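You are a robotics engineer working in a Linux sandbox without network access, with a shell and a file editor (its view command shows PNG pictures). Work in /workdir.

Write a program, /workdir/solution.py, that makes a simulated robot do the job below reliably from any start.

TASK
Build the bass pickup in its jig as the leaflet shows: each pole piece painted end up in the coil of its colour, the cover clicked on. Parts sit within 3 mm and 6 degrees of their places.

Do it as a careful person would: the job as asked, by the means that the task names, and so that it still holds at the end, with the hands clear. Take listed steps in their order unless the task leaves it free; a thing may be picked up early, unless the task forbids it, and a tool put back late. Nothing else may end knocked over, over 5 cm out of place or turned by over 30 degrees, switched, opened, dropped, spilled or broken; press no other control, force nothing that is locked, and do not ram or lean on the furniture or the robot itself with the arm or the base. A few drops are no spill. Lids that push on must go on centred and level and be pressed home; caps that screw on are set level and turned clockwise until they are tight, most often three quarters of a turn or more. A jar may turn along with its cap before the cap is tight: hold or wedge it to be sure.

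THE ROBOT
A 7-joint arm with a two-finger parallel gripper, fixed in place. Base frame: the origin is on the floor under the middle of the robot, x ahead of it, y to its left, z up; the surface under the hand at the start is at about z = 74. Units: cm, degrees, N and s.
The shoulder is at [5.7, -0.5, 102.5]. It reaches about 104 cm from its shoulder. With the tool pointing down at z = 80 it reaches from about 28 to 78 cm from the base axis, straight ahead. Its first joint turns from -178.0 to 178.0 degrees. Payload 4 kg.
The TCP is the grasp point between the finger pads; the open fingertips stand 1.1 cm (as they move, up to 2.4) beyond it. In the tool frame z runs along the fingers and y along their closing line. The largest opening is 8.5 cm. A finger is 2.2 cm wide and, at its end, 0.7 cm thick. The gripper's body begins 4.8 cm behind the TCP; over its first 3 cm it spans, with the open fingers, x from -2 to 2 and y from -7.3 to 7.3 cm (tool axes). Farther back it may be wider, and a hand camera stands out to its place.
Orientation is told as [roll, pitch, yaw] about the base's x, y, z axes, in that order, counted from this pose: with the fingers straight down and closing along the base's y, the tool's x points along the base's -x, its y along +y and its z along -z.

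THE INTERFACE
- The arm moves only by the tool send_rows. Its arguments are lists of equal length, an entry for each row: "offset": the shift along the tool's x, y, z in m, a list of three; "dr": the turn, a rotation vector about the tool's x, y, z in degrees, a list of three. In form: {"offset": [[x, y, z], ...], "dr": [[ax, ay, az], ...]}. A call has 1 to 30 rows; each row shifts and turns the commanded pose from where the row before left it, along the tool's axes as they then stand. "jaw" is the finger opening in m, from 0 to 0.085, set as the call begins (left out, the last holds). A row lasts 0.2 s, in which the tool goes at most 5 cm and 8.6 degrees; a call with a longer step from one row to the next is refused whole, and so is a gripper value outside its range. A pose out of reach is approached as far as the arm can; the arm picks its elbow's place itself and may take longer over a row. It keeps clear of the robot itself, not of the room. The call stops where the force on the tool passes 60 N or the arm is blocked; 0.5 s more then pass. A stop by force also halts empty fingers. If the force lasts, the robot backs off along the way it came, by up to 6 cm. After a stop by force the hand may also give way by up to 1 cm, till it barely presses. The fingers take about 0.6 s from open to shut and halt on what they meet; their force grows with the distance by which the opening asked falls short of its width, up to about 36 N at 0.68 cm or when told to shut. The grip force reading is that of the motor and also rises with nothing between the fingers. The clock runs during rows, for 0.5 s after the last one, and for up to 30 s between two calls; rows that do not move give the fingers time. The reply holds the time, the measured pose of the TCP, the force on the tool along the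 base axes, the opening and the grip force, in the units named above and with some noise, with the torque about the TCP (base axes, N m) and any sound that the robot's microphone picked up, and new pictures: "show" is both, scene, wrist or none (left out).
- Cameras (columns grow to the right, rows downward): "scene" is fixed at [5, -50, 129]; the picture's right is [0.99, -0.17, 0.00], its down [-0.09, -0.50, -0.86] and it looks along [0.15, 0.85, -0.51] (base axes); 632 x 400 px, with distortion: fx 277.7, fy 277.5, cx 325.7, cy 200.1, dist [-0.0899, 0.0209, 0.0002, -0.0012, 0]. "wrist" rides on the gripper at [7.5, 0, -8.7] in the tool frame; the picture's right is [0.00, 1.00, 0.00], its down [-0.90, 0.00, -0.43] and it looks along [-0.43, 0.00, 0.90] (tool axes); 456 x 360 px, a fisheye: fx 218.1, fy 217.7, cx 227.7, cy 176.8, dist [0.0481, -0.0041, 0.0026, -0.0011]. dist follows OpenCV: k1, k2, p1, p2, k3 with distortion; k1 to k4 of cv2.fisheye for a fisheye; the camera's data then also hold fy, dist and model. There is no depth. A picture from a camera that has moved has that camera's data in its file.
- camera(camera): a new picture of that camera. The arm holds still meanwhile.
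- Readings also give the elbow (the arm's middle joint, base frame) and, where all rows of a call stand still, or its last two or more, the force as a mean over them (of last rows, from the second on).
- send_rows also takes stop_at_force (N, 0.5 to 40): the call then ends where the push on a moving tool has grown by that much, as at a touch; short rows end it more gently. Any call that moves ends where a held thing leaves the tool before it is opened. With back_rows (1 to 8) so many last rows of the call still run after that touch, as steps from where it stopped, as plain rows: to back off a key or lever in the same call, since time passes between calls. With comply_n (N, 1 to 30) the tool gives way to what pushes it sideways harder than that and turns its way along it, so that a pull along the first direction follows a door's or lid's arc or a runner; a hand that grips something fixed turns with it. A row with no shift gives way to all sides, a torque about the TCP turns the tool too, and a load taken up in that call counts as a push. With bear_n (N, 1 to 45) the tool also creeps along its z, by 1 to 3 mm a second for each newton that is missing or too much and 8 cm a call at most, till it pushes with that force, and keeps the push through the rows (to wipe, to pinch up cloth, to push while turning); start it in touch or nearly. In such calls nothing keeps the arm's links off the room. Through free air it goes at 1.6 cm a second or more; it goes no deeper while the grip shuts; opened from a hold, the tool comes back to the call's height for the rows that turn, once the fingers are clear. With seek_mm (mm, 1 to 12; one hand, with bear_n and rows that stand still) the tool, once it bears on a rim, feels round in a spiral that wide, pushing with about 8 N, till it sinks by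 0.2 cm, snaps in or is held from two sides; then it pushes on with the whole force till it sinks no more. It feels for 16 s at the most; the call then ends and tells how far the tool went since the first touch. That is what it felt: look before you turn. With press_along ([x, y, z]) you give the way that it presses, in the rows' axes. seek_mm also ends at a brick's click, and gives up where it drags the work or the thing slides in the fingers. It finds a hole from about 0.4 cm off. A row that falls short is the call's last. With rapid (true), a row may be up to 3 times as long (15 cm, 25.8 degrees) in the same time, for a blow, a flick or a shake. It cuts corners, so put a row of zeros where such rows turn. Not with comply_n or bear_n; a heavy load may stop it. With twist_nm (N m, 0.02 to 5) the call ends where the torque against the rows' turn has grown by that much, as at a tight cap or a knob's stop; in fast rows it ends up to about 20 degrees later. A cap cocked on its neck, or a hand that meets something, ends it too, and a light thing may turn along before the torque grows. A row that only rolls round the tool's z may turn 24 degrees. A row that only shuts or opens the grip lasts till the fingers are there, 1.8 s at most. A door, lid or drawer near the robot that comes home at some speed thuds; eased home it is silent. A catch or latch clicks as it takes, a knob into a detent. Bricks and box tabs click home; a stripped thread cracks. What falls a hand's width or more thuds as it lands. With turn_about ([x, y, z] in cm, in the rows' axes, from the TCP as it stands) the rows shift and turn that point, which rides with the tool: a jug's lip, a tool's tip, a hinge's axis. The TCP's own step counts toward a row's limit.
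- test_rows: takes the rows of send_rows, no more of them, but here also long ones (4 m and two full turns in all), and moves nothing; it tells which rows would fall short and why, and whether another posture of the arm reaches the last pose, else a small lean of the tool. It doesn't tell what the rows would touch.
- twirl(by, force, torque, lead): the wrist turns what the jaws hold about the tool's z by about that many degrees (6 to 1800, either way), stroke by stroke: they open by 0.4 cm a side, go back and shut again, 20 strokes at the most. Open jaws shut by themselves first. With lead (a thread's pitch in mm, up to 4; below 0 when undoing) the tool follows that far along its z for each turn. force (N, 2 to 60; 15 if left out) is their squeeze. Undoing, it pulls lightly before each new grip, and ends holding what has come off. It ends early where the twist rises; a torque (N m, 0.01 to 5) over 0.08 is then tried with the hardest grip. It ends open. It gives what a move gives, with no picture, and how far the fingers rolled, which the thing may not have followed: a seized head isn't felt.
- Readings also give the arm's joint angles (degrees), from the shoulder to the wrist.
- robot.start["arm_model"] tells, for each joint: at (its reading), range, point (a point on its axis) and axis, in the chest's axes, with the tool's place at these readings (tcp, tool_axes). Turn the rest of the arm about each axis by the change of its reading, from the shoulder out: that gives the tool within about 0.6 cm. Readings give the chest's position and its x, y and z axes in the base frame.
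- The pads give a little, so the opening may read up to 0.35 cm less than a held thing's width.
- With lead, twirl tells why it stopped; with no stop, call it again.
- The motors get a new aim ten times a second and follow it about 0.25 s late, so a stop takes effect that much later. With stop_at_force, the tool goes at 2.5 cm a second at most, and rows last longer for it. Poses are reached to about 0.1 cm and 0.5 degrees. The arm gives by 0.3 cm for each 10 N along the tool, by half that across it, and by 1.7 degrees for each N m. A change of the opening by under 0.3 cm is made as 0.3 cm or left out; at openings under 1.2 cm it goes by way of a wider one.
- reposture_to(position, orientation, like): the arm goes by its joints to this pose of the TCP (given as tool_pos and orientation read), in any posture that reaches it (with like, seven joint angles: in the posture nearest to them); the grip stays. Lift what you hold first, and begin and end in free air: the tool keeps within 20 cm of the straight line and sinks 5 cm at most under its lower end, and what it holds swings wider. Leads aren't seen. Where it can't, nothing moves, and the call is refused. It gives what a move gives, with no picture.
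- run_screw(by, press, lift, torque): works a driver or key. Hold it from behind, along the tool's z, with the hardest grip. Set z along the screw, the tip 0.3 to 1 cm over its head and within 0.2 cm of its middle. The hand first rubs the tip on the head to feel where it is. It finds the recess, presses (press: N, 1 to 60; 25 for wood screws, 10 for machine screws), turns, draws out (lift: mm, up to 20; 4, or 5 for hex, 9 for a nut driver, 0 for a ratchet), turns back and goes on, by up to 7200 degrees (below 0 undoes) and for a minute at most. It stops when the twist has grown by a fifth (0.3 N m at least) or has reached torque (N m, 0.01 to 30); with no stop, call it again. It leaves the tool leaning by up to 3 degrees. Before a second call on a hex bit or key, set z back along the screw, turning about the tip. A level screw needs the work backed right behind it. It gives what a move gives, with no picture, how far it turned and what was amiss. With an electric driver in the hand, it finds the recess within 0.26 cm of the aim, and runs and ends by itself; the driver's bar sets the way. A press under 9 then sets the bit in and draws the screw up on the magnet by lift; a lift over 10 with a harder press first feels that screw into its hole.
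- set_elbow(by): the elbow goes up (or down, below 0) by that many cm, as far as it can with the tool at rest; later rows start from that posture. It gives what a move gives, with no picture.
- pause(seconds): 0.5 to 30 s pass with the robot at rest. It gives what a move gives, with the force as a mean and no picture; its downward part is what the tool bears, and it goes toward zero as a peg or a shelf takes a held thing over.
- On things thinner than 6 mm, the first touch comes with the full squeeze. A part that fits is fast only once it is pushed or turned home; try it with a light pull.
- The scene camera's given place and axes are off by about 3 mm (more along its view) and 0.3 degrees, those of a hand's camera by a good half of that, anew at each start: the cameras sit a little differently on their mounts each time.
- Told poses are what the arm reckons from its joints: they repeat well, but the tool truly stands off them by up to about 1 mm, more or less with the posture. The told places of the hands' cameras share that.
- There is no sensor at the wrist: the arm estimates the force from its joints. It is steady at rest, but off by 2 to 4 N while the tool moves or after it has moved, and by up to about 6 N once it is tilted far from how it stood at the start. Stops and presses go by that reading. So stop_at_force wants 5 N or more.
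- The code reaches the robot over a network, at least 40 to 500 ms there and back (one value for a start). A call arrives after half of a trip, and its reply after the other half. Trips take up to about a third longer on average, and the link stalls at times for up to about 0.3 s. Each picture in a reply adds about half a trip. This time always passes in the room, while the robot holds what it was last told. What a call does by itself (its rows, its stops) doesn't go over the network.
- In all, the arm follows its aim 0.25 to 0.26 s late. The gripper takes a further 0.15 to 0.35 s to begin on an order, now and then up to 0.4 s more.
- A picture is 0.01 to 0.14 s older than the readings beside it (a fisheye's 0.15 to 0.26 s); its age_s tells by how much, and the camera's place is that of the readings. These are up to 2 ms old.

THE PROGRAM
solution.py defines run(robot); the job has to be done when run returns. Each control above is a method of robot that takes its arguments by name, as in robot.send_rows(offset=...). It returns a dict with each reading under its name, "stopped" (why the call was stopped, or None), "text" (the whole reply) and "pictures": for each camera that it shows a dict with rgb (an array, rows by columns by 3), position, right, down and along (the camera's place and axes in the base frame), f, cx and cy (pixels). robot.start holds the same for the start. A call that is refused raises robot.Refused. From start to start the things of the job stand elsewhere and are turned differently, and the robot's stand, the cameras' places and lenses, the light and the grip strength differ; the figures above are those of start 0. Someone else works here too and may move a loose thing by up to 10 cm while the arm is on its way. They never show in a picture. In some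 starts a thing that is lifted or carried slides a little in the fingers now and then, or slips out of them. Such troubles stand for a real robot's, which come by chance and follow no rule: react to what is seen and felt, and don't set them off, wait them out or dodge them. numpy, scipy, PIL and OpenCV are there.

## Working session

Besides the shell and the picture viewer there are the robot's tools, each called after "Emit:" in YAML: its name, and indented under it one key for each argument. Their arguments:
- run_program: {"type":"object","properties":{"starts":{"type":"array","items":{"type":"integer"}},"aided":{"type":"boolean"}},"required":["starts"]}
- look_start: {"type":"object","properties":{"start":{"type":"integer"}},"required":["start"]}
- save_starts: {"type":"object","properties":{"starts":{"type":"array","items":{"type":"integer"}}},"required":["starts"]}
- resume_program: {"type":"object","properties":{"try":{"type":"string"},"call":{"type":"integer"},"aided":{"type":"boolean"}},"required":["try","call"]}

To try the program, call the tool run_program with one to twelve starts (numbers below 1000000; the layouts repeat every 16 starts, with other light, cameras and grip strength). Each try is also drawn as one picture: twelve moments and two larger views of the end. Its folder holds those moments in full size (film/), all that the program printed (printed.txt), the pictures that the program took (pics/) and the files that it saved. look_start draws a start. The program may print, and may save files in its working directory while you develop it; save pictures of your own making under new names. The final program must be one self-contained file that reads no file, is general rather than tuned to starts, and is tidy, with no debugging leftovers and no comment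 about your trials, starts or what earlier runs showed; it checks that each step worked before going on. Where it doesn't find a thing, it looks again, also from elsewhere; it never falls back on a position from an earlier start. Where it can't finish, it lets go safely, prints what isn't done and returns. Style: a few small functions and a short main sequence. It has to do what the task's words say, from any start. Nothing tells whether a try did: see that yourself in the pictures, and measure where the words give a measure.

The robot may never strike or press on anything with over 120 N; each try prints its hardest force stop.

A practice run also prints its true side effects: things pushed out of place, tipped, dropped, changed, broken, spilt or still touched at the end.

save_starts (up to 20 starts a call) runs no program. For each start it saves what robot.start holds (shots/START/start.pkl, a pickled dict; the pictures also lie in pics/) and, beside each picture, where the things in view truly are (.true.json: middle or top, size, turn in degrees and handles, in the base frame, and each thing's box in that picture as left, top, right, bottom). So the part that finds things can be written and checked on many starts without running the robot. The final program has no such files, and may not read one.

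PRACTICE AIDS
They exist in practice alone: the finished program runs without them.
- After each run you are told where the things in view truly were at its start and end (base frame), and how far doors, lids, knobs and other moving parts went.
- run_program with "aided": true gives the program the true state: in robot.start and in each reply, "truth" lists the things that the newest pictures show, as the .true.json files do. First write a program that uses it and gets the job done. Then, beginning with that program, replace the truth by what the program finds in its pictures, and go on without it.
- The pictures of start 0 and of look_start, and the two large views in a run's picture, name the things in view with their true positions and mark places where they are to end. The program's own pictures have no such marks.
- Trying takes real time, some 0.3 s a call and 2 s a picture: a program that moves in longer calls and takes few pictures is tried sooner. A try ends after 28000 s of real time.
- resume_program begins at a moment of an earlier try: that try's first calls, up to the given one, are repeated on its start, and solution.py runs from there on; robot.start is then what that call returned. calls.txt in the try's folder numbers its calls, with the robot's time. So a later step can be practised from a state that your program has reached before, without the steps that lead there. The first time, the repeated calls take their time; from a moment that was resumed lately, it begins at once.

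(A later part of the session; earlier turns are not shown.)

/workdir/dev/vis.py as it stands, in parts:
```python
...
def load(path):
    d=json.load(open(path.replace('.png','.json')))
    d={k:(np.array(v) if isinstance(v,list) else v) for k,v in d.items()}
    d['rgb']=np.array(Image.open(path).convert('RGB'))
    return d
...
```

```bash
cd /workdir; cat dev/trace.py; cat dev/brief.py; cat dev/ed.py; cat dev/showlog.py; cat dev/cdrop.py; ls runs
```

```text
# ---- development trace ----
import pickle as _pk, sys as _sys, time as _time
_LOG = []; _OUT = open('trace.txt', 'w')
def _p(*a): print(*a, file=_OUT); _OUT.flush()
def _d(T):
    return '(%.2f %.2f %.2f yaw %.1f tilt %.1f)' % (*T[:3, 3], np.degrees(np.arctan2(T[1, 0], T[0, 0])), np.degrees(np.arccos(min(abs(T[2, 2]), 1))))
def _s(x):
    if isinstance(x, Part): return x.name
    if isinstance(x, np.ndarray): return _d(x) if x.shape == (4, 4) else str(np.round(x, 2).tolist())
    if isinstance(x, tuple): return ' '.join(_s(v) for v in x)
    if isinstance(x, float): return '%.2f' % x
    return str(x) if isinstance(x, (bool, np.bool_, int, str, type(None))) else ''
def _wrap(name):
    f = globals().get(name)
    if f is None: return
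    def g(*a, **k):
        r = f(*a, **k)
        _p('   ', name, ' '.join(x.name for x in a if isinstance(x, Part)), '->', _s(r))
        return r
    globals()[name] = g
for _n in 'fit best_grip close_on pick_loose insert carry_in inspect pick_pole measure_rack fit_pole measure_pole stand_up search'.split(): _wrap(_n)
class _Spy:
    def __init__(self, robot): self._r = robot; self.start = robot.start; self.Refused = robot.Refused; _LOG.append(robot.start)
    def __getattr__(self, n):
        f = getattr(self._r, n)
        def g(**k):
            fr = _sys._getframe(1); names = []
            while fr and fr.f_code.co_name != 'run':
                if fr.f_code.co_name not in ('move', 'g', 'travel', '<listcomp>', '<genexpr>'): names.append(fr.f_code.co_name)
                fr = fr.f_back
            w = _LOG[-1].get('width', 9); kind = 'pole' if .7 < w < 1.2 else 'coil' if 1.8 < w < 2.3 else 'cover' if 4.7 < w < 5.3 else None
            far = n == 'send_rows' and norm(np.sum(k['offset'], 0)) > .07 and _LOG[-1].get('finger_force', 0) > 10 and {'set_pole', 'carry_in'} & set(names)
            if far and _CAP.get(kind, 0) > 0 and _RNG.random() < _INJECT.get(kind, 0):
                _CAP[kind] -= 1
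                moving = int((norm(k['offset'], axis=1) > 1e-6).sum()); cut = _RNG.uniform(0, .85) * moving; i = int(cut); fr = cut - i
                O, D = np.array(k['offset']), np.array(k['dr'])
                f(offset=np.r_[O[:i], O[i:i + 1] * fr].tolist(), dr=np.r_[D[:i], D[i:i + 1] * fr].tolist())
                f(offset=np.r_[O[i:i + 1] * (1 - fr), O[i + 1:]].tolist(), dr=np.r_[D[i:i + 1] * (1 - fr), D[i + 1:]].tolist(), jaw=min(w / 100 + .02, .085))
                r = f(offset=[[0, 0, 0]] * 4, dr=[[0, 0, 0]] * 4, jaw=0, **({'show': k['show']} if 'show' in k else {}))
                r['stopped'] = 'injected drop'
            else:
                r = f(**k)
            r['tag'] = '<'.join(names[:3]); _LOG.append(r)
            if 'tool_pos' in r:
                extra = [l[:110] for l in r['text'].split('\n') if l.split(':')[0] not in ('time', 'tool_pos', 'orientation', 'ft_force', 'mean force', 'moment', 'width', 'finger_force', 'joint angles', 'elbow', "joints allow a turn about the tool's z of", 'chest position', 'chest axes')]
                _p(len(_LOG) - 1, r['tag'], 'P' * bool(r.get('pictures')), r['tool_pos'], r['orientation'], 'F', r['ft_force'], 'w', r['width'], 't', r['time'], *extra)
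            return r
        return g
_run = run
def run(robot):
    global _RNG
    _RNG = np.random.default_rng(int(robot.start['pictures']['wrist']['rgb'].sum()))
    try: _run(_Spy(robot))
    finally:
        _pk.dump(_LOG, open('log.pkl', 'wb'))
        ev = [(i, r['tag'].split('<')[0], str(r['stopped']).split(': ')[-1][:28]) for i, r in enumerate(_LOG) if r.get('stopped') and not (r['tag'].startswith(('insert', 'press')) and 'left' not in r['stopped'])]
        print('seeks', sum('since the first touch' in r.get('text', '') for r in _LOG), 'sounds', [(i, v) for i, r in enumerate(_LOG) for k, v in r.items() if k == 'heard'], ev, 'cpu %.0f' % _time.process_time())
import sys,pickle,glob,numpy as np
run=glob.glob('/workdir/runs/*'+sys.argv[1])[-1] if '_' in sys.argv[1] else sorted(glob.glob('/workdir/runs/*_start'+sys.argv[1]))[-1]
L=pickle.load(open(run+'/log.pkl','rb')); a,b=(int(sys.argv[2]),int(sys.argv[3])) if len(sys.argv)>3 else (0,9999)
notes={}; k=0
for l in open(run+'/trace.txt'):
    if l[0].isdigit(): k=int(l.split()[0])
    else: notes.setdefault(k,[]).append(l.strip())
prev=[]; pend={}
for i,r in enumerate(L[:b+1]):
    for t in r.get('truth',[]):
        if any(w in t['name'] for w in ('p coil','cover','pole p')):
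            n=(t['name'].replace('pickup ','').replace(' tipped pole piece','P'),np.array(t['centre']),t['yaw'],t['tilt'])
            if not any(n[0]==p[0] and np.linalg.norm(n[1]-p[1])<.25 and abs(n[3]-p[3])<6 for p in prev[-40:]):
                prev.append(n); pend[n[0]]=n
    ns=[n for n in notes.get(i,[]) if n.split()[0] not in ('fit','search','fit_pole','carry_in') or '-v' in sys.argv]
    if (ns or r.get('stopped') or r.get('heard') or r.get('tag','').startswith('jaws<let_go')) :
        if i>=a: print(i,r.get('tag','')[:24],*r.get('tool_pos',()),'w',r.get('width'),str(r['stopped'] or '').replace('stopped in ','')[:30],r.get('heard',''),'|',' ; '.join(ns),*[f'[{n[0]} {n[1].tolist()} {n[2]:.0f} t{n[3]}]' for n in pend.values()])
        pend={}
def sub(old,new,path='/workdir/dev/sol.py'):
    s=open(path).read(); assert s.count(old)==1,(s.count(old),old); open(path,'w').write(s.replace(old,new))
def func(name,new,path='/workdir/dev/sol.py'):
    import ast
    s=open(path).read(); lines=s.split('\n')
    n=[n for n in ast.walk(ast.parse(s)) if isinstance(n,(ast.FunctionDef,ast.ClassDef)) and n.name==name]; assert len(n)==1,(name,len(n)); n=n[0]
    first=min([n.lineno]+[d.lineno for d in n.decorator_list])
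    body=new.strip('\n').split('\n') if new.strip() else []
    lines[first-1:n.end_lineno+(0 if body else 2 if n.col_offset==0 else 1)]=body
    open(path,'w').write('\n'.join(lines))
import sys; sys.path.insert(0,'/workdir/dev')
from vis import *
from PIL import ImageDraw
run=sys.argv[1]; idx=[int(i) for i in sys.argv[2].split(',')]
crop=tuple(map(int,sys.argv[3].split(','))) if len(sys.argv)>3 else (0,0,456,360)
sc=float(sys.argv[4]) if len(sys.argv)>4 else 1; cols=int(sys.argv[5]) if len(sys.argv)>5 else 4
L=logs(run); ims=[]
for i in idx:
    a=L[i]['pictures']['wrist']['rgb']; a=(255*(a/255.)**.8).astype(np.uint8)
    im=Image.fromarray(a).crop(crop); im=im.resize((int(im.width*sc),int(im.height*sc)),Image.BICUBIC).rotate(180); ImageDraw.Draw(im).text((3,3),str(i),fill=(255,255,0)); ims.append(im)
w,h=ims[0].size; M=Image.new('RGB',(w*cols,h*((len(ims)+cols-1)//cols)))
for k,im in enumerate(ims): M.paste(im,((k%cols)*w,(k//cols)*h))
M.save('/tmp/m1.png')


def run(robot):
    arm, places = Arm(robot), {}
    rng = np.random.default_rng(int(robot.start['pictures']['wrist']['rgb'].sum()))
    overview(arm, places, SURVEYS[0])
    locate(arm, places, RACK, measure_rack)
    locate(arm, places, PLATE, measure_plate)
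    pickle.dump((arm.white, arm.mount, {p.name: T for p, T in places.items()}), open('state.pkl', 'wb'))
    for part in (COVER, BLUE_COIL, RED_COIL):
        held = None
        for _ in range(3):
            if held is None: held = pick_loose(arm, places, part)
        if held is None: continue
        seat = seat_of(places, part); seat = seat @ frame(turn=(0, 0, 0 if (seat @ inv(held))[1, 0] < 0 else 180))
        goal = raised(seat, 2.3) @ inv(held); goal[2, 3] = CLEAR
        arm.move(raised(arm.aim, CLEAR - arm.aim[2, 3]))
        f = rng.uniform(.1, .7) if part is not COVER else rng.uniform(0, .3)
        a, b = (np.r_[p[:3, 3], yaw_and_lean(p)] for p in (arm.aim, goal)); m = a + f * (b - a)
        arm.move(hand(m[:3], m[3], m[4:]))
        arm.move(goal, jaw=min(arm.opening / 100 + .025, .085))
        drop_view(arm, m[:3] * (1, 1, 0) + (0, 0, 77))
def drop_view(arm, p):
    for d in (-4, 4): arm.view(p + (0, 2 + d, 0), 180, 6, 8)
import pickle
002_start1
003_start7
004_start7
005_start7
006_start7
007_start7
008_start16
008_start17
008_start18
008_start19
008_start20
008_start21
008_start22
008_start23
009_start24
009_start25
009_start26
009_start27
009_start28
009_start29
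009_start30
009_start31
010_start18
011_start18
012_start7
013_start7
014_start32
014_start33
014_start34
014_start35
014_start36
014_start37
015_start39
015_start40
015_start43
015_start44
015_start46
016_start38
016_start41
016_start42
016_start45
016_start47
017_start48
017_start49
018_start50
018_start51
018_start52
018_start54
018_start55
018_start60
```

```bash
cd /workdir; ls shots; cat dev/vis.py | head -60; python3 - <<'E'
import pickle,glob,json
for d in sorted(glob.glob('shots/*'),key=lambda s:int(s.split('/')[1])):
    s=pickle.load(open(d+'/start.pkl','rb'))
    print(d,s['tool_pos'],s['orientation'],s['joint angles'],s['elbow'],s['chest position'])
print(s['arm_model'])
E
```

```text
0
1
10
11
12
13
14
15
2
3
4
5
6
7
8
9
import numpy as np, cv2, json, pickle
from PIL import Image
from scipy.spatial.transform import Rotation as Rot
def load(path):
    d=json.load(open(path.replace('.png','.json')))
    d={k:(np.array(v) if isinstance(v,list) else v) for k,v in d.items()}
    d['rgb']=np.array(Image.open(path).convert('RGB'))
    return d
def camT(p):
    T=np.eye(4); T[:3,:3]=Rot.from_matrix(np.c_[p['right'],p['down'],p['along']]).as_matrix(); T[:3,3]=p['position']; return T
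def proj(p,X,T=None):
    T=camT(p) if T is None else T
    c=(np.asarray(X,float)-T[:3,3])@T[:3,:3]
    r=np.hypot(c[...,0],c[...,1])+1e-12; th=np.arctan2(r,c[...,2]); k=p['dist']; t2=th*th
    d=th*(1+t2*(k[0]+t2*(k[1]+t2*(k[2]+t2*k[3]))))/r
    return np.stack([p['f']*d*c[...,0]+p['cx'],p['fy']*d*c[...,1]+p['cy']],-1)
def ortho(p,c,z,half,res,T=None):
    xs=c[0]+np.arange(half[0],-half[0],-res); ys=c[1]+np.arange(half[1],-half[1],-res)
    X=np.stack(np.broadcast_arrays(xs[:,None],ys[None],z),-1)
    uv=proj(p,X,T).astype(np.float32)
    return cv2.remap(p['rgb'],uv[...,0],uv[...,1],cv2.INTER_CUBIC)
def grid(im,res,step=1.0):
    im=im.copy(); h,w=im.shape[:2]; n=int(round(step/res))
    for i in range((h//2)%n,h,n): im[i,::4]=(255,255,0)
    for j in range((w//2)%n,w,n): im[::4,j]=(255,255,0)
    return im

from scipy.optimize import least_squares
from scipy.ndimage import map_coordinates, gaussian_filter, gaussian_filter1d
def pose(v):
    T=np.eye(4); T[:3,:3]=Rot.from_rotvec(v[3:6],degrees=True).as_matrix(); T[:3,3]=v[:3]; return T
def ap(T,X): return np.asarray(X,float)@T[:3,:3].T+T[:3,3]
def ring(c,r,n=24):
    a=np.arange(n)*2*np.pi/n; d=np.c_[np.cos(a),np.sin(a),0*a]
    return np.asarray(c)+r*d, d
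def edges(p,feat,T,X,N,reach=3.):
    """feature falls along N"""
    uv=proj(p,X,T); tan=proj(p,X+0.01*np.cross([0,0,1],N),T)-uv
    n=np.c_[tan[:,1],-tan[:,0]]; n/=np.linalg.norm(n,axis=1)[:,None]
    n*=np.sign(((proj(p,X+0.01*N,T)-uv)*n).sum(1))[:,None]
    s=np.arange(-reach,reach+.01,.25)
    q=uv[:,None]+s[None,:,None]*n[:,None]
    prof=map_coordinates(feat,[q[...,1],q[...,0]],order=3,mode='nearest')
    g=-gaussian_filter1d(prof,2.5,axis=1,order=1,mode='nearest')*4
    k=np.clip(g.argmax(1),1,len(s)-2); i=np.arange(len(k))
    a,b,c=g[i,k-1],g[i,k],g[i,k+1]
    d=s[k]+.25*np.clip(.5*(a-c)/np.minimum(a-2*b+c,-1e-9),-1,1)
    return uv+d[:,None]*n,n,b
def feature(p,kind):
    r,g,b=np.moveaxis(p['rgb'].astype(float),-1,0)
    return {'red':r-g,'blue':b-r,'R':r,'B':b,'lum':(r+g)/2,'gold':(r+g)/2-b}[kind]
def logs(run):
    L=pickle.load(open(f'/workdir/runs/{run}/log.pkl','rb')); return L
shots/0 [54.36, 0.47, 99.93] [0.0, 0.0, -0.1] [-29.3, 35.1, -52.1, 80.3, 27.6, 77.8, 156.5] [26.32, -12.31, 137.2] [-0.0, -0.01, 102.48]
shots/1 [42.97, 19.15, 107.01] [0.1, -0.1, 0.0] [3.2, 17.5, -33.2, 84.1, 9.6, 81.0, 143.4] [18.39, -0.0, 142.7] [0.03, -0.01, 102.47]
shots/2 [31.24, 33.78, 108.2] [0.0, 0.0, 0.0] [50.7, 15.2, -3.3, 82.1, 0.9, 82.7, 126.0] [13.4, 8.21, 143.09] [0.01, -0.01, 102.46]
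shots/3 [36.51, 27.89, 100.09] [0.0, 0.0, -0.1] [36.4, 17.2, -7.8, 94.9, 2.5, 68.1, 135.1] [16.19, 6.88, 142.72] [-0.0, -0.01, 102.47]
shots/4 [41.86, -32.56, 100.74] [0.0, 0.0, 0.0] [-37.5, 25.6, 7.7, 80.7, -3.5, 74.0, -134.7] [20.09, -11.51, 140.39] [0.01, 0.01, 102.47]
shots/5 [44.72, 24.51, 106.85] [0.0, 0.0, 0.0] [18.7, 21.9, -20.7, 76.6, 7.6, 82.9, 141.1] [20.81, 4.4, 141.6] [-0.0, -0.01, 102.5]
shots/6 [47.82, -25.89, 102.68] [-0.1, -0.1, 0.0] [-11.9, 27.6, 32.9, 77.3, -14.9, 79.2, -135.6] [25.28, -4.7, 139.61] [-0.01, -0.0, 102.48]
shots/7 [48.39, -8.99, 108.44] [0.0, 0.0, 0.0] [11.4, 17.8, 33.5, 80.4, -9.8, 84.7, -158.2] [19.09, 1.99, 142.41] [-0.0, 0.02, 102.48]
shots/8 [41.63, 19.52, 108.72] [0.0, 0.0, 0.0] [4.6, 15.6, -32.3, 83.2, 8.3, 83.6, 143.1] [16.99, 0.22, 143.11] [0.0, 0.01, 102.49]
shots/9 [45.26, 20.07, 104.72] [0.0, -0.1, 0.0] [1.8, 22.6, -37.5, 82.9, 13.9, 79.0, 140.3] [21.81, -0.2, 141.5] [-0.0, -0.0, 102.5]
shots/10 [49.61, 24.4, 100.26] [0.0, 0.0, 0.0] [16.2, 29.7, -21.4, 77.1, 10.8, 75.1, 142.2] [26.0, 5.18, 139.2] [0.0, 0.01, 102.48]
shots/11 [45.9, -28.35, 106.48] [0.0, 0.0, 0.0] [-19.4, 25.7, 26.9, 71.8, -11.3, 85.1, -135.0] [23.31, -6.69, 140.29] [0.01, 0.01, 102.48]
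shots/12 [43.65, -30.69, 108.45] [0.0, 0.0, 0.0] [-25.7, 24.5, 22.7, 69.3, -9.2, 87.9, -133.1] [21.69, -8.21, 140.71] [0.01, 0.01, 102.46]
shots/13 [47.15, -27.04, 101.27] [-0.1, -0.1, 0.0] [-15.9, 27.7, 28.4, 78.9, -13.2, 76.6, -135.4] [24.91, -5.99, 139.61] [-0.01, 0.0, 102.47]
shots/14 [40.57, -21.64, 110.87] [0.0, 0.0, 0.0] [-6.9, 13.7, 33.8, 81.1, -7.6, 87.5, -139.8] [16.19, -1.91, 143.29] [0.0, 0.02, 102.49]
shots/15 [48.14, 23.8, 100.84] [0.0, 0.0, 0.0] [11.1, 28.6, -29.6, 79.6, 14.2, 75.4, 138.7] [25.59, 3.18, 139.6] [0.0, 0.01, 102.48]
{'at': [11.09, 28.63, -29.63, 79.64, 14.16, 75.35, 138.7], 'range': [[-175.0, 175.0], [-126.0, 126.0], [-175.0, 175.0], [2.0, 145.0], [-175.0, 175.0], [-117.0, 117.0], [-175.0, 175.0]], 'point': [[6.0, 0.0, -12.84], [6.1, -0.53, 0.0], [16.12, 0.79, 18.47], [25.63, 3.22, 37.08], [40.42, 17.01, 31.98], [48.11, 23.78, 29.32], [48.11, 23.81, 12.57]], 'axis': [[0.0, 0.0, 1.0], [-0.1923, 0.9813, 0.0], [-0.4702, -0.0922, -0.8777], [-0.5931, 0.7695, 0.2369], [-0.7275, -0.6382, 0.2519], [-0.6595, 0.7517, 0.0003], [-0.0006, -0.0009, 1.0]], 'slides': [False, False, False, False, False, False, False], 'tcp': [48.12, 23.82, -1.63], 'tool_axes': [[-1.0, 0.0006, -0.0006], [0.0006, 1.0, 0.0009], [0.0006, 0.0009, -1.0]]}
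```

```bash
cd /workdir; python3 - <<'E'
import pickle,glob,json
for d in sorted(glob.glob('shots/*'),key=lambda s:int(s.split('/')[1]))[:16]:
    f=sorted(glob.glob(d+'/pics/*scene*.true.json'))[0]
    T=json.load(open(f))
    if isinstance(T,dict): T=T.get('things',T)
    out=[]
    for t in T:
        if 'pole' in t['name'] and 'rack' not in t['name']: continue
        out.append('%s %s y%s t%s'%(t['name'].replace('pickup ','')[:12],t.get('centre'),t.get('yaw'),t.get('tilt')))
    print(d,' | '.join(out))
E
python3 - <<'E'
import pickle
L=pickle.load(open('/workdir/runs/017_start48/log.pkl','rb'))
for i,r in enumerate(L):
    if i%25==0 and 'joint angles' in r: print(i,r.get('tag','')[:20],r['tool_pos'],r['orientation'],r['joint angles'],r['elbow'])
E
```

```text
shots/0 red coil [64.3, -24.6, 75.5] y-80.0 t0 | blue coil [69.5, -27.5, 75.5] y-86.0 t0 | cover [75.5, -23.1, 75.6] y-84.0 t0 | base plate [71.0, -7.0, 77.2] y-90.0 t0 | jig [71.0, -7.0, 75.6] y-90.0 t0 | pole rack [71.1, 14.1, 74.7] y-90.0 t0 | coil board [71.0, -27.0, 74.4] y-90.0 t0
shots/1 red coil [60.1, -13.3, 75.1] y174.0 t26 | blue coil [58.5, -21.3, 75.5] y35.0 t0 | cover [73.4, -17.7, 75.6] y-30.0 t0 | pole rack [66.3, 19.4, 74.7] y-95.0 t0 | base plate [66.0, -2.0, 77.2] y-90.0 t0 | jig [66.0, -2.0, 75.6] y-90.0 t0
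shots/2 red coil [54.9, -8.6, 75.1] y-140.0 t27 | blue coil [73.0, -16.9, 75.5] y139.0 t0 | cover [66.0, -9.3, 75.5] y179.0 t16
shots/3 red coil [57.2, -8.8, 75.5] y115.0 t0 | blue coil [66.5, -11.3, 75.5] y-63.0 t0 | cover [75.1, -7.4, 75.6] y72.0 t6 | pole rack [66.3, 29.9, 74.7] y-94.0 t0 | base plate [66.0, 8.0, 77.2] y-90.0 t0 | jig [66.0, 8.0, 75.6] y-90.0 t0
shots/4 red coil [58.7, -30.0, 75.5] y125.0 t0 | blue coil [54.4, -19.8, 75.3] y-175.0 t12 | cover [71.3, -24.2, 75.6] y88.0 t0 | coil board [66.0, -27.0, 74.4] y-90.0 t0 | base plate [66.0, -7.0, 77.2] y-90.0 t0 | jig [66.0, -7.0, 75.6] y-90.0 t0
shots/5 red coil [63.5, -16.5, 75.5] y-94.0 t0 | blue coil [69.5, -17.5, 75.5] y-86.0 t0 | cover [77.0, -17.0, 75.6] y-95.0 t0 | pole rack [71.5, 24.8, 74.7] y-96.0 t0
shots/6 red coil [63.5, -31.5, 75.5] y-94.0 t0 | blue coil [69.5, -32.5, 75.5] y-86.0 t0 | cover [77.4, -35.1, 75.6] y60.0 t0 | coil board [71.0, -32.0, 74.4] y-90.0 t0 | base plate [71.0, -12.0, 77.2] y-90.0 t0 | jig [71.0, -12.0, 75.6] y-90.0 t0
shots/7 red coil [53.5, -31.5, 75.5] y-94.0 t0 | blue coil [59.5, -32.5, 75.5] y-86.0 t0 | cover [67.0, -32.0, 75.6] y-95.0 t0 | base plate [61.0, -12.0, 77.2] y-90.0 t0 | jig [61.0, -12.0, 75.6] y-90.0 t0 | pole rack [61.0, 9.0, 74.7] y-90.0 t0 | coil board [61.0, -32.0, 74.4] y-90.0 t0
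shots/8 red coil [58.5, -16.5, 75.5] y-94.0 t0 | blue coil [64.5, -17.5, 75.5] y-86.0 t0 | cover [73.8, -15.3, 75.6] y-83.0 t0 | pole rack [66.0, 24.0, 74.7] y-90.0 t0 | base plate [66.0, 3.0, 77.2] y-90.0 t0 | jig [66.0, 3.0, 75.6] y-90.0 t0
shots/9 red coil [54.2, -22.8, 75.5] y26.0 t0 | blue coil [60.9, -13.7, 75.2] y-10.0 t17 | cover [67.1, -24.9, 75.6] y-49.0 t0 | pole rack [61.0, 19.0, 74.7] y-90.0 t0 | base plate [61.0, -2.0, 77.2] y-90.0 t0 | jig [61.0, -2.0, 75.6] y-90.0 t0 | t-shirt [59.8, 45.5, 75.1] yNone tNone
shots/10 red coil [54.7, -15.0, 75.4] y-161.0 t10 | blue coil [66.4, -13.6, 75.2] y160.0 t13 | cover [73.7, -25.1, 75.6] y-87.0 t0 | pole rack [66.0, 19.0, 74.7] y-90.0 t0 | t-shirt [64.8, 45.5, 75.1] yNone tNone | base plate [66.0, -2.0, 77.2] y-90.0 t0 | jig [66.0, -2.0, 75.6] y-90.0 t0
shots/11 red coil [53.5, -26.5, 75.5] y-94.0 t0 | blue coil [58.3, -20.5, 75.5] y-101.0 t0 | cover [66.6, -22.4, 75.6] y-123.0 t0 | coil board [61.0, -27.0, 74.4] y-90.0 t0 | base plate [61.0, -7.0, 77.2] y-90.0 t0 | jig [61.0, -7.0, 75.6] y-90.0 t0
shots/12 red coil [63.5, -26.5, 75.5] y-94.0 t0 | blue coil [69.5, -27.5, 75.5] y-86.0 t0 | cover [79.8, -25.2, 75.6] y95.0 t0 | coil board [71.0, -27.0, 74.4] y-90.0 t0
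shots/13 red coil [54.9, -10.4, 75.4] y-158.0 t10 | blue coil [64.5, -17.5, 75.5] y-86.0 t0 | cover [73.9, -14.8, 75.6] y-124.0 t0 | coil board [66.0, -17.0, 74.4] y-90.0 t0 | base plate [66.0, 3.0, 77.2] y-90.0 t0 | jig [66.0, 3.0, 75.6] y-90.0 t0
shots/14 red coil [52.9, -26.8, 75.5] y-91.0 t0 | blue coil [59.2, -21.2, 75.5] y98.0 t0 | cover [66.8, -29.0, 75.6] y1.0 t0 | coil board [60.4, -26.9, 74.4] y-87.0 t0 | base plate [61.0, -7.0, 77.2] y-90.0 t0 | jig [61.0, -7.0, 75.6] y-90.0 t0
shots/15 red coil [52.2, -15.6, 75.5] y82.0 t0 | blue coil [59.5, -12.5, 75.5] y-86.0 t0 | cover [69.6, -12.9, 75.6] y98.0 t0 | pole rack [61.0, 29.0, 74.7] y-90.0 t0 | base plate [61.0, 8.0, 77.2] y-90.0 t0 | jig [61.0, 8.0, 75.6] y-90.0 t0 | t-shirt [59.8, 55.5, 75.1] yNone tNone
0  [37.21, 27.07, 110.25] [0.0, 0.0, 0.0] [38.4, 13.8, -3.1, 80.2, 0.8, 86.1, 138.5] [14.22, 5.8, 143.3]
25 let_go<mount_coil [72.22, -6.86, 82.43] [1.1, -0.3, 90.3] [7.6, 65.3, 43.5, 46.2, -39.4, 80.3, -67.0] [44.2, 4.4, 119.6]
50 look<watch [57.03, 4.07, 88.02] [-0.2, 20.1, 179.9] [24.2, 28.2, 26.1, 110.6, -26.5, 25.6, 19.1] [24.61, 7.7, 139.41]
75 let_go<set_pole<fill [72.14, -4.05, 85.38] [0.1, 0.1, -179.9] [5.5, 59.5, 26.3, 47.3, -23.0, 77.0, 14.1] [42.32, 2.9, 123.6]
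100 set_down<move_pole<s [69.77, 7.66, 81.63] [0.2, 0.0, 170.2] [17.8, 58.9, 27.2, 56.9, -24.6, 69.2, -3.4] [40.62, 10.4, 124.0]
125 look<pick_pole<fill_ [57.7, 5.28, 83.3] [0.1, -0.1, -90.1] [6.2, 41.0, 0.8, 88.4, -0.6, 50.5, 84.6] [33.51, 2.4, 134.2]
150 insert<set_pole<fill [72.11, -6.02, 81.46] [0.0, -0.1, -180.0] [2.7, 61.8, 22.8, 49.0, -20.9, 72.4, 15.1] [43.21, 1.21, 122.2]
175 look<view<measure_po [74.18, -0.27, 83.19] [0.0, 0.0, 89.7] [12.1, 66.5, 43.9, 41.2, -39.9, 82.2, -75.0] [44.1, 7.4, 118.8]
200 look<watch<changed_s [57.03, 15.01, 87.99] [0.1, 20.1, 179.9] [37.1, 30.6, 24.1, 105.7, -12.8, 27.2, -7.7] [23.61, 12.59, 138.6]
225 jaws<let_go<set_pole [72.11, -7.94, 81.37] [0.2, 0.0, 179.7] [-1.2, 61.5, 16.2, 48.4, -14.7, 71.6, 13.5] [43.1, -1.31, 122.4]
250 look<view<measure_po [72.29, -9.92, 85.77] [0.0, -0.2, 90.0] [1.5, 61.5, 32.7, 43.7, -29.0, 80.5, -69.2] [43.11, 0.38, 122.2]
275 look<watch<changed_s [70.04, 4.03, 87.97] [0.0, 20.0, 179.8] [8.9, 40.6, 8.1, 83.1, -6.7, 36.7, 0.8] [33.21, 3.71, 134.39]
300 close_on<move_pole<s [72.74, -8.25, 82.09] [0.1, -0.1, 104.9] [-0.6, 62.6, 20.1, 45.2, -18.5, 74.6, -59.9] [43.5, -0.91, 121.61]
325 let_go<set_down<set_ [57.54, 3.78, 79.55] [-0.2, -0.6, 179.1] [5.3, 44.5, 2.4, 89.9, -2.7, 46.2, -2.6] [35.4, 2.2, 132.5]
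350 jaws<close_on<move_p [57.38, 3.75, 77.78] [0.2, 0.1, 90.0] [18.1, 47.3, 23.2, 91.9, -23.6, 46.0, -74.9] [35.7, 9.09, 130.8]
375 look<view<measure_po [57.84, 5.84, 81.46] [0.1, -0.2, -89.9] [-8.6, 46.1, -25.6, 87.9, 23.7, 51.4, 64.9] [35.7, -5.08, 131.91]
400 look<view<measure_po [53.7, 3.28, 83.34] [0.1, 0.1, 180.0] [-0.4, 37.1, -6.5, 97.1, 5.6, 45.9, -8.7] [31.31, -0.7, 136.1]
425 look<view<measure_po [64.95, -6.33, 82.04] [-0.1, -0.1, 90.0] [1.5, 50.7, 15.5, 71.6, -14.0, 59.5, -74.3] [38.71, 0.3, 129.01]
450 look<watch<changed_s [70.05, 15.07, 88.0] [0.1, 20.0, -179.7] [15.0, 42.9, -1.1, 78.2, 9.5, 40.0, -21.7] [33.81, 6.92, 133.31]
475 jaws<let_go<set_down [57.56, 5.56, 76.98] [0.0, -34.9, -89.8] [17.3, 57.9, -12.7, 80.1, 45.6, 68.7, 37.3] [40.11, 10.0, 125.01]
500 set_pole<fill_coil [57.6, 3.46, 80.24] [0.1, -0.2, -179.9] [-3.7, 44.6, -12.4, 89.6, 11.9, 47.3, -13.3] [35.4, -2.51, 132.51]
```

```bash
cd /workdir; python3 - <<'E'
import pickle,glob,numpy as np
rows=[]
for d in glob.glob('runs/*/log.pkl'):
    s=int(d.split('start')[1].split('/')[0])
    try: L=pickle.load(open(d,'rb'))
    except Exception as e: continue
    seen={}
    for r in L:
        for t in r.get('truth',[]):
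            if t['name'] not in seen and any(w in t['name'] for w in ('p coil','cover','jig')): seen[t['name']]=t
    rows.append((s%16,s,L[0]['tool_pos'],L[0]['joint angles'],' | '.join('%s %s y%s'%(k.replace('pickup ','')[:5],v['centre'][:2],v['yaw']) for k,v in sorted(seen.items()))))
last=None
for r in sorted(rows):
    if r[1]!=last: print(*r)
    last=r[1]
E
```

```text
0 16 [38.93, 23.54, 110.82] [21.4, 13.6, -18.6, 80.2, 4.3, 86.9, 140.2] blue  [69.5, -27.5] y-86.0 | cover [75.5, -23.1] y-84.0 | jig [71.0, -7.0] y-90.0 | red c [64.3, -24.6] y-80.0
0 32 [45.9, -29.08, 103.44] [-21.4, 26.8, 24.4, 75.4, -10.9, 80.1, -134.7] blue  [69.5, -27.5] y-86.0 | cover [75.5, -23.1] y-84.0 | jig [71.0, -7.0] y-90.0 | red c [64.3, -24.6] y-80.0
0 48 [37.21, 27.07, 110.25] [38.4, 13.8, -3.1, 80.2, 0.8, 86.1, 138.5] blue  [69.5, -27.5] y-86.0 | cover [75.5, -23.1] y-84.0 | jig [71.0, -7.0] y-90.0 | red c [64.3, -24.6] y-80.0
1 17 [32.4, 32.61, 100.47] [50.3, 17.4, -0.7, 93.5, 0.2, 69.1, 128.8] blue  [58.5, -21.3] y35.0 | cover [73.4, -17.7] y-30.0 | jig [66.0, -2.0] y-90.0 | red c [60.1, -13.2] y174.0
1 33 [45.94, 1.76, 104.17] [-45.7, 46.6, -97.4, 90.3, 46.1, 95.2, 130.4] blue  [58.5, -21.3] y35.0 | cover [73.4, -17.7] y-30.0 | jig [66.0, -2.0] y-90.0 | red c [60.1, -13.3] y174.0
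1 49 [53.06, 13.49, 108.96] [-6.3, 29.6, -41.0, 65.9, 19.1, 90.7, 149.4] blue  [58.5, -21.3] y35.0 | cover [73.4, -17.7] y-30.0 | jig [66.0, -2.0] y-90.0 | red c [60.1, -13.3] y174.0
2 18 [29.57, 35.21, 104.01] [55.0, 16.5, -1.5, 87.9, 0.4, 75.5, 123.5] blue  [73.0, -16.9] y139.0 | cover [66.0, -9.3] y179.0 | jig [66.0, 3.0] y-90.0 | red c [54.9, -8.6] y-140.0
2 34 [44.18, 31.64, 104.84] [38.9, 26.0, -1.0, 72.2, 0.4, 81.7, 140.1] blue  [73.0, -16.9] y139.0 | cover [66.0, -9.3] y179.0 | jig [66.0, 3.0] y-90.0 | red c [54.9, -8.6] y-140.0
2 50 [48.25, 24.99, 102.44] [14.5, 28.5, -26.4, 75.9, 12.5, 78.4, 139.2] blue  [73.0, -16.9] y139.0 | cover [66.0, -9.3] y179.0 | jig [66.0, 3.0] y-90.0 | red c [54.9, -8.6] y-140.0
3 19 [40.66, -21.59, 110.94] [-6.7, 13.6, 33.7, 81.0, -7.5, 87.5, -140.0] blue  [66.5, -11.3] y-63.0 | cover [75.1, -7.4] y72.0 | jig [66.0, 8.0] y-90.0 | red c [57.2, -8.8] y115.0
3 35 [24.4, 38.98, 102.48] [64.6, 18.0, 0.1, 88.8, 0.0, 73.2, 115.5] blue  [66.5, -11.3] y-63.0 | cover [75.1, -7.4] y72.0 | jig [66.0, 8.0] y-90.0 | red c [57.2, -8.8] y115.0
3 51 [24.25, 39.05, 107.76] [63.6, 16.6, -1.6, 81.0, 0.5, 82.5, 114.8] blue  [66.5, -11.3] y-63.0 | cover [75.1, -7.4] y72.0 | jig [66.0, 8.0] y-90.0 | red c [57.2, -8.8] y115.0
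4 20 [49.46, 3.86, 106.1] [-33.2, 29.1, -62.8, 81.3, 25.8, 84.9, 151.1] blue  [54.4, -19.8] y-175.0 | cover [71.3, -24.2] y88.0 | jig [66.0, -7.0] y-90.0 | red c [58.7, -30.0] y125.0
4 36 [46.02, -0.17, 110.41] [127.2, -40.6, 79.8, 84.0, 40.8, 101.1, 138.9] blue  [54.4, -19.8] y-175.0 | cover [71.3, -24.2] y88.0 | jig [66.0, -7.0] y-90.0 | red c [58.7, -30.0] y125.0
4 52 [34.07, -30.05, 101.62] [-45.9, 15.8, 1.6, 93.5, -0.5, 70.8, -132.4] blue  [54.4, -19.8] y-175.0 | cover [71.3, -24.2] y88.0 | jig [66.0, -7.0] y-90.0 | red c [58.7, -30.0] y125.0
5 21 [42.31, -17.94, 107.16] [-3.2, 13.6, 30.3, 87.6, -6.9, 80.6, -146.1] blue  [69.5, -17.5] y-86.0 | cover [77.0, -17.0] y-95.0 | jig [71.0, 3.0] y-90.0 | red c [63.5, -16.5] y-94.0
5 37 [46.94, -8.83, 104.87] [14.1, 16.9, 35.8, 88.7, -10.0, 77.7, -157.2] blue  [69.5, -17.5] y-86.0 | cover [77.0, -17.0] y-95.0 | jig [71.0, 3.0] y-90.0 | red c [63.5, -16.5] y-94.0
6 22 [45.13, -13.44, 106.31] [5.5, 15.4, 32.9, 87.4, -8.4, 79.7, -152.1] blue  [69.5, -32.5] y-86.0 | cover [77.4, -35.1] y60.0 | jig [71.0, -12.0] y-90.0 | red c [63.5, -31.5] y-94.0
6 38 [42.9, 33.36, 105.87] [41.1, 26.1, -1.6, 70.3, 0.8, 83.6, 137.6] blue  [69.5, -32.5] y-86.0 | cover [77.4, -35.1] y60.0 | jig [71.0, -12.0] y-90.0 | red c [63.5, -31.5] y-94.0
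6 54 [33.46, -32.99, 101.36] [-49.2, 18.2, 1.6, 90.6, -0.5, 71.2, -129.2] blue  [69.5, -32.5] y-86.0 | cover [77.4, -35.1] y60.0 | jig [71.0, -12.0] y-90.0 | red c [63.5, -31.5] y-94.0
7 7 [48.39, -8.99, 108.44] [11.4, 17.8, 33.5, 80.4, -9.8, 84.7, -158.2] blue  [59.5, -32.5] y-86.0 | cover [67.0, -32.0] y-95.0 | jig [61.0, -12.0] y-90.0 | red c [53.5, -31.5] y-94.0
7 23 [45.43, 6.68, 108.79] [-33.7, 22.7, -64.1, 83.5, 20.3, 86.5, 150.3] blue  [59.5, -32.5] y-86.0 | cover [67.0, -32.0] y-95.0 | jig [61.0, -12.0] y-90.0 | red c [53.5, -31.5] y-94.0
7 39 [39.97, -35.1, 101.36] [-34.5, 26.3, 18.3, 79.3, -8.3, 75.7, -126.9] blue  [59.5, -32.5] y-86.0 | cover [67.0, -32.0] y-95.0 | jig [61.0, -12.0] y-90.0 | red c [53.5, -31.5] y-94.0
7 55 [36.58, -27.84, 109.17] [-32.9, 13.8, 12.7, 82.3, -3.0, 84.3, -134.4] blue  [59.5, -32.5] y-86.0 | cover [67.0, -32.0] y-95.0 | jig [61.0, -12.0] y-90.0 | red c [53.5, -31.5] y-94.0
8 24 [39.34, -28.32, 110.86] [-25.5, 17.3, 21.7, 75.2, -6.3, 88.7, -133.6] blue  [64.5, -17.5] y-86.0 | cover [73.8, -15.3] y-83.0 | jig [66.0, 3.0] y-90.0 | red c [58.5, -16.5] y-94.0
8 40 [45.1, -8.9, 105.8] [12.4, 13.7, 32.8, 90.3, -7.5, 78.2, -158.7] blue  [64.5, -17.5] y-86.0 | cover [73.8, -15.3] y-83.0 | jig [66.0, 3.0] y-90.0 | red c [58.5, -16.5] y-94.0
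9 25 [35.85, -32.14, 103.07] [-46.2, 18.7, 1.6, 86.6, -0.5, 74.7, -132.2] blue  [60.9, -13.7] y-10.0 | cover [67.1, -24.9] y-49.0 | jig [61.0, -2.0] y-90.0 | red c [54.2, -22.8] y26.0
9 41 [48.53, -12.29, 101.04] [13.1, 23.2, 42.8, 89.5, -16.1, 73.7, -148.0] blue  [60.9, -13.7] y-10.0 | cover [67.1, -24.9] y-49.0 | jig [61.0, -2.0] y-90.0 | red c [54.2, -22.8] y26.0
10 26 [49.41, -22.58, 100.13] [-6.4, 28.6, 34.3, 81.0, -16.2, 75.3, -138.5] blue  [66.4, -13.6] y160.0 | cover [73.7, -25.1] y-87.0 | jig [66.0, -2.0] y-90.0 | red c [54.7, -15.0] y-161.0
10 42 [50.77, 3.86, 106.95] [-31.7, 30.9, -63.2, 77.5, 27.3, 87.7, 151.1] blue  [66.4, -13.6] y160.0 | cover [73.7, -25.1] y-87.0 | jig [66.0, -2.0] y-90.0 | red c [54.7, -15.0] y-161.0
11 27 [40.84, 21.17, 108.71] [6.4, 16.0, -33.4, 82.9, 8.8, 83.7, 140.1] blue  [58.3, -20.5] y-101.0 | cover [66.6, -22.4] y-123.0 | jig [61.0, -7.0] y-90.0 | red c [53.5, -26.5] y-94.0
11 43 [40.29, -26.09, 110.44] [-15.2, 17.0, 31.7, 77.6, -8.9, 87.9, -133.9] blue  [58.3, -20.5] y-101.0 | cover [66.6, -22.4] y-123.0 | jig [61.0, -7.0] y-90.0 | red c [53.5, -26.5] y-94.0
12 28 [53.44, 24.94, 101.52] [13.7, 35.2, -26.8, 66.8, 15.2, 81.3, 141.5] blue  [69.5, -27.5] y-86.0 | cover [79.8, -25.2] y95.0 | jig [71.0, -7.0] y-90.0 | red c [63.5, -26.5] y-94.0
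12 44 [44.23, 12.58, 104.91] [-24.7, 24.3, -63.0, 89.1, 21.8, 80.1, 140.0] blue  [69.5, -27.5] y-86.0 | cover [79.8, -25.2] y95.0 | jig [71.0, -7.0] y-90.0 | red c [63.5, -26.5] y-94.0
12 60 [42.63, -6.47, 110.66] [-136.8, -36.0, -78.5, 85.2, -35.9, 100.6, -126.6] blue  [69.5, -27.5] y-86.0 | cover [79.8, -25.2] y95.0 | jig [71.0, -7.0] y-90.0 | red c [63.5, -26.5] y-94.0
13 29 [46.35, 28.4, 105.41] [26.0, 26.5, -15.1, 71.5, 6.8, 82.8, 139.5] blue  [64.5, -17.5] y-86.0 | cover [73.9, -14.8] y-124.0 | jig [66.0, 3.0] y-90.0 | red c [54.9, -10.4] y-158.0
13 45 [34.83, 30.02, 109.5] [44.3, 14.2, -2.2, 80.9, 0.5, 84.8, 133.5] blue  [64.5, -17.5] y-86.0 | cover [73.9, -14.8] y-124.0 | jig [66.0, 3.0] y-90.0 | red c [54.9, -10.4] y-158.0
14 30 [36.98, 32.72, 105.81] [46.1, 19.5, -0.5, 80.3, 0.1, 80.1, 133.4] blue  [59.2, -21.2] y98.0 | cover [66.8, -29.0] y1.0 | jig [61.0, -7.0] y-90.0 | red c [52.9, -26.8] y-91.0
14 46 [40.33, -31.24, 102.16] [-37.6, 22.4, 7.2, 82.9, -2.9, 74.9, -134.9] blue  [59.2, -21.2] y98.0 | cover [66.8, -29.0] y1.0 | jig [61.0, -7.0] y-90.0 | red c [52.9, -26.8] y-91.0
15 31 [40.66, 10.38, 110.91] [-39.5, 22.8, -81.7, 86.4, 22.6, 90.1, 138.7] blue  [59.5, -12.5] y-86.0 | cover [69.6, -12.9] y98.0 | jig [61.0, 8.0] y-90.0 | red c [52.2, -15.6] y82.0
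15 47 [48.4, 25.27, 100.51] [18.9, 28.5, -19.2, 78.2, 9.3, 74.8, 141.7] blue  [59.5, -12.5] y-86.0 | cover [69.6, -12.9] y98.0 | jig [61.0, 8.0] y-90.0 | red c [52.2, -15.6] y82.0
```

```bash
cd /workdir/dev; cp sol.py sol_v2.py; python3 - <<'E'
import pickle
L=pickle.load(open('/workdir/runs/018_start60/log.pkl','rb'))
for r in L:
    if 'out of reach' in r.get('text',''): print(r['text']); print(r.keys()); break
for r in L:
    for t in r.get('truth',[]):
        if 'board' in t['name'] or 'leaf' in t['name']: print(t)
    if any('board' in t['name'] for t in r.get('truth',[])): break
E
ls ../shots/12/pics ../runs/018_start54 ../runs/018_start54/film
```

```text
time: 40.2
tool_pos: [74.83, -14.88, 83.27]
orientation: [-1.4, 5.0, 146.0]
ft_force: [-0.7, 0.0, -0.3]
moment: [0.17, -0.33, 0.04]
width: 8.53
finger_force: 0.0
joint angles: [-175.2, -78.8, -89.8, 41.0, -84.4, 93.7, 2.7]
elbow: [47.2, 4.6, 110.0]
out of reach, approached as far as the arm can: row 9 (row 9: joint 1 at its end (1 is at the shoulder); short by 1.8 cm and 6.0 degrees)
joints allow a turn about the tool's z of: [170.0, -170.0]
chest position: [0.0, -0.01, 102.48]
chest axes: [[1.0, 0.0, 0.0], [0.0, 1.0, 0.0], [0.0, 0.0, 1.0]]
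dict_keys(['stopped', 'text', 'time', 'tool_pos', 'orientation', 'ft_force', 'moment', 'width', 'finger_force', 'joint angles', 'elbow', 'out of reach, approached as far as the arm can', "joints allow a turn about the tool's z of", 'chest position', 'chest axes', 'truth', 'pictures', 'tag'])
{'name': 'coil board', 'centre': [71.0, -27.0, 74.4], 'size': [15.0, 22.0, 0.8], 'yaw': -90.0, 'tilt': 0, 'foot_top_z': [74.0, 74.8]}
{'name': 'pickup leaflet', 'centre': [96.0, -9.5, 87.3], 'size': [42.0, 19.3, 26.5], 'yaw': -90.0, 'tilt': 0, 'foot_top_z': [74.0, 100.5]}
../runs/018_start54:
calls.txt
film
film.png
log.pkl
pics
printed.txt
solution.py
state.pkl
trace.txt

../runs/018_start54/film:
00_0s.png
01_6s.png
02_6s.png
03_16s.png
04_23s.png
05_23s.png
06_29s.png
07_29s.png
08_36s.png
09_42s.png
10_42s.png
11_44s.png

../shots/12/pics:
000_scene.json
000_scene.png
000_scene.true.json
000_wrist.json
000_wrist.png
000_wrist.true.json
```

```bash
cd /workdir/dev; python3 - <<'E'
import pickle
for s in (50,51,52,55,54):
    L=pickle.load(open(f'/workdir/runs/018_start{s}/log.pkl','rb'))
    print(s,[i for i,r in enumerate(L) if 'drop_view' in r.get('tag','') and r.get('pictures')], [i for i,r in enumerate(L) if 'overview' in r.get('tag','') and r.get('pictures')])
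E
python3 showlog.py 018_start54 1,2,3 0,0,456,360 1.2 3
```

```text
50 [19, 20, 32, 33, 47, 48] [1, 2, 3]
51 [19, 20, 32, 33, 45, 46] [1, 2, 3]
52 [19, 20, 34, 35, 47, 48] [1, 2, 3]
55 [19, 20, 32, 33, 45, 46] [1, 2, 3]
54 [] [1, 2, 3]
```

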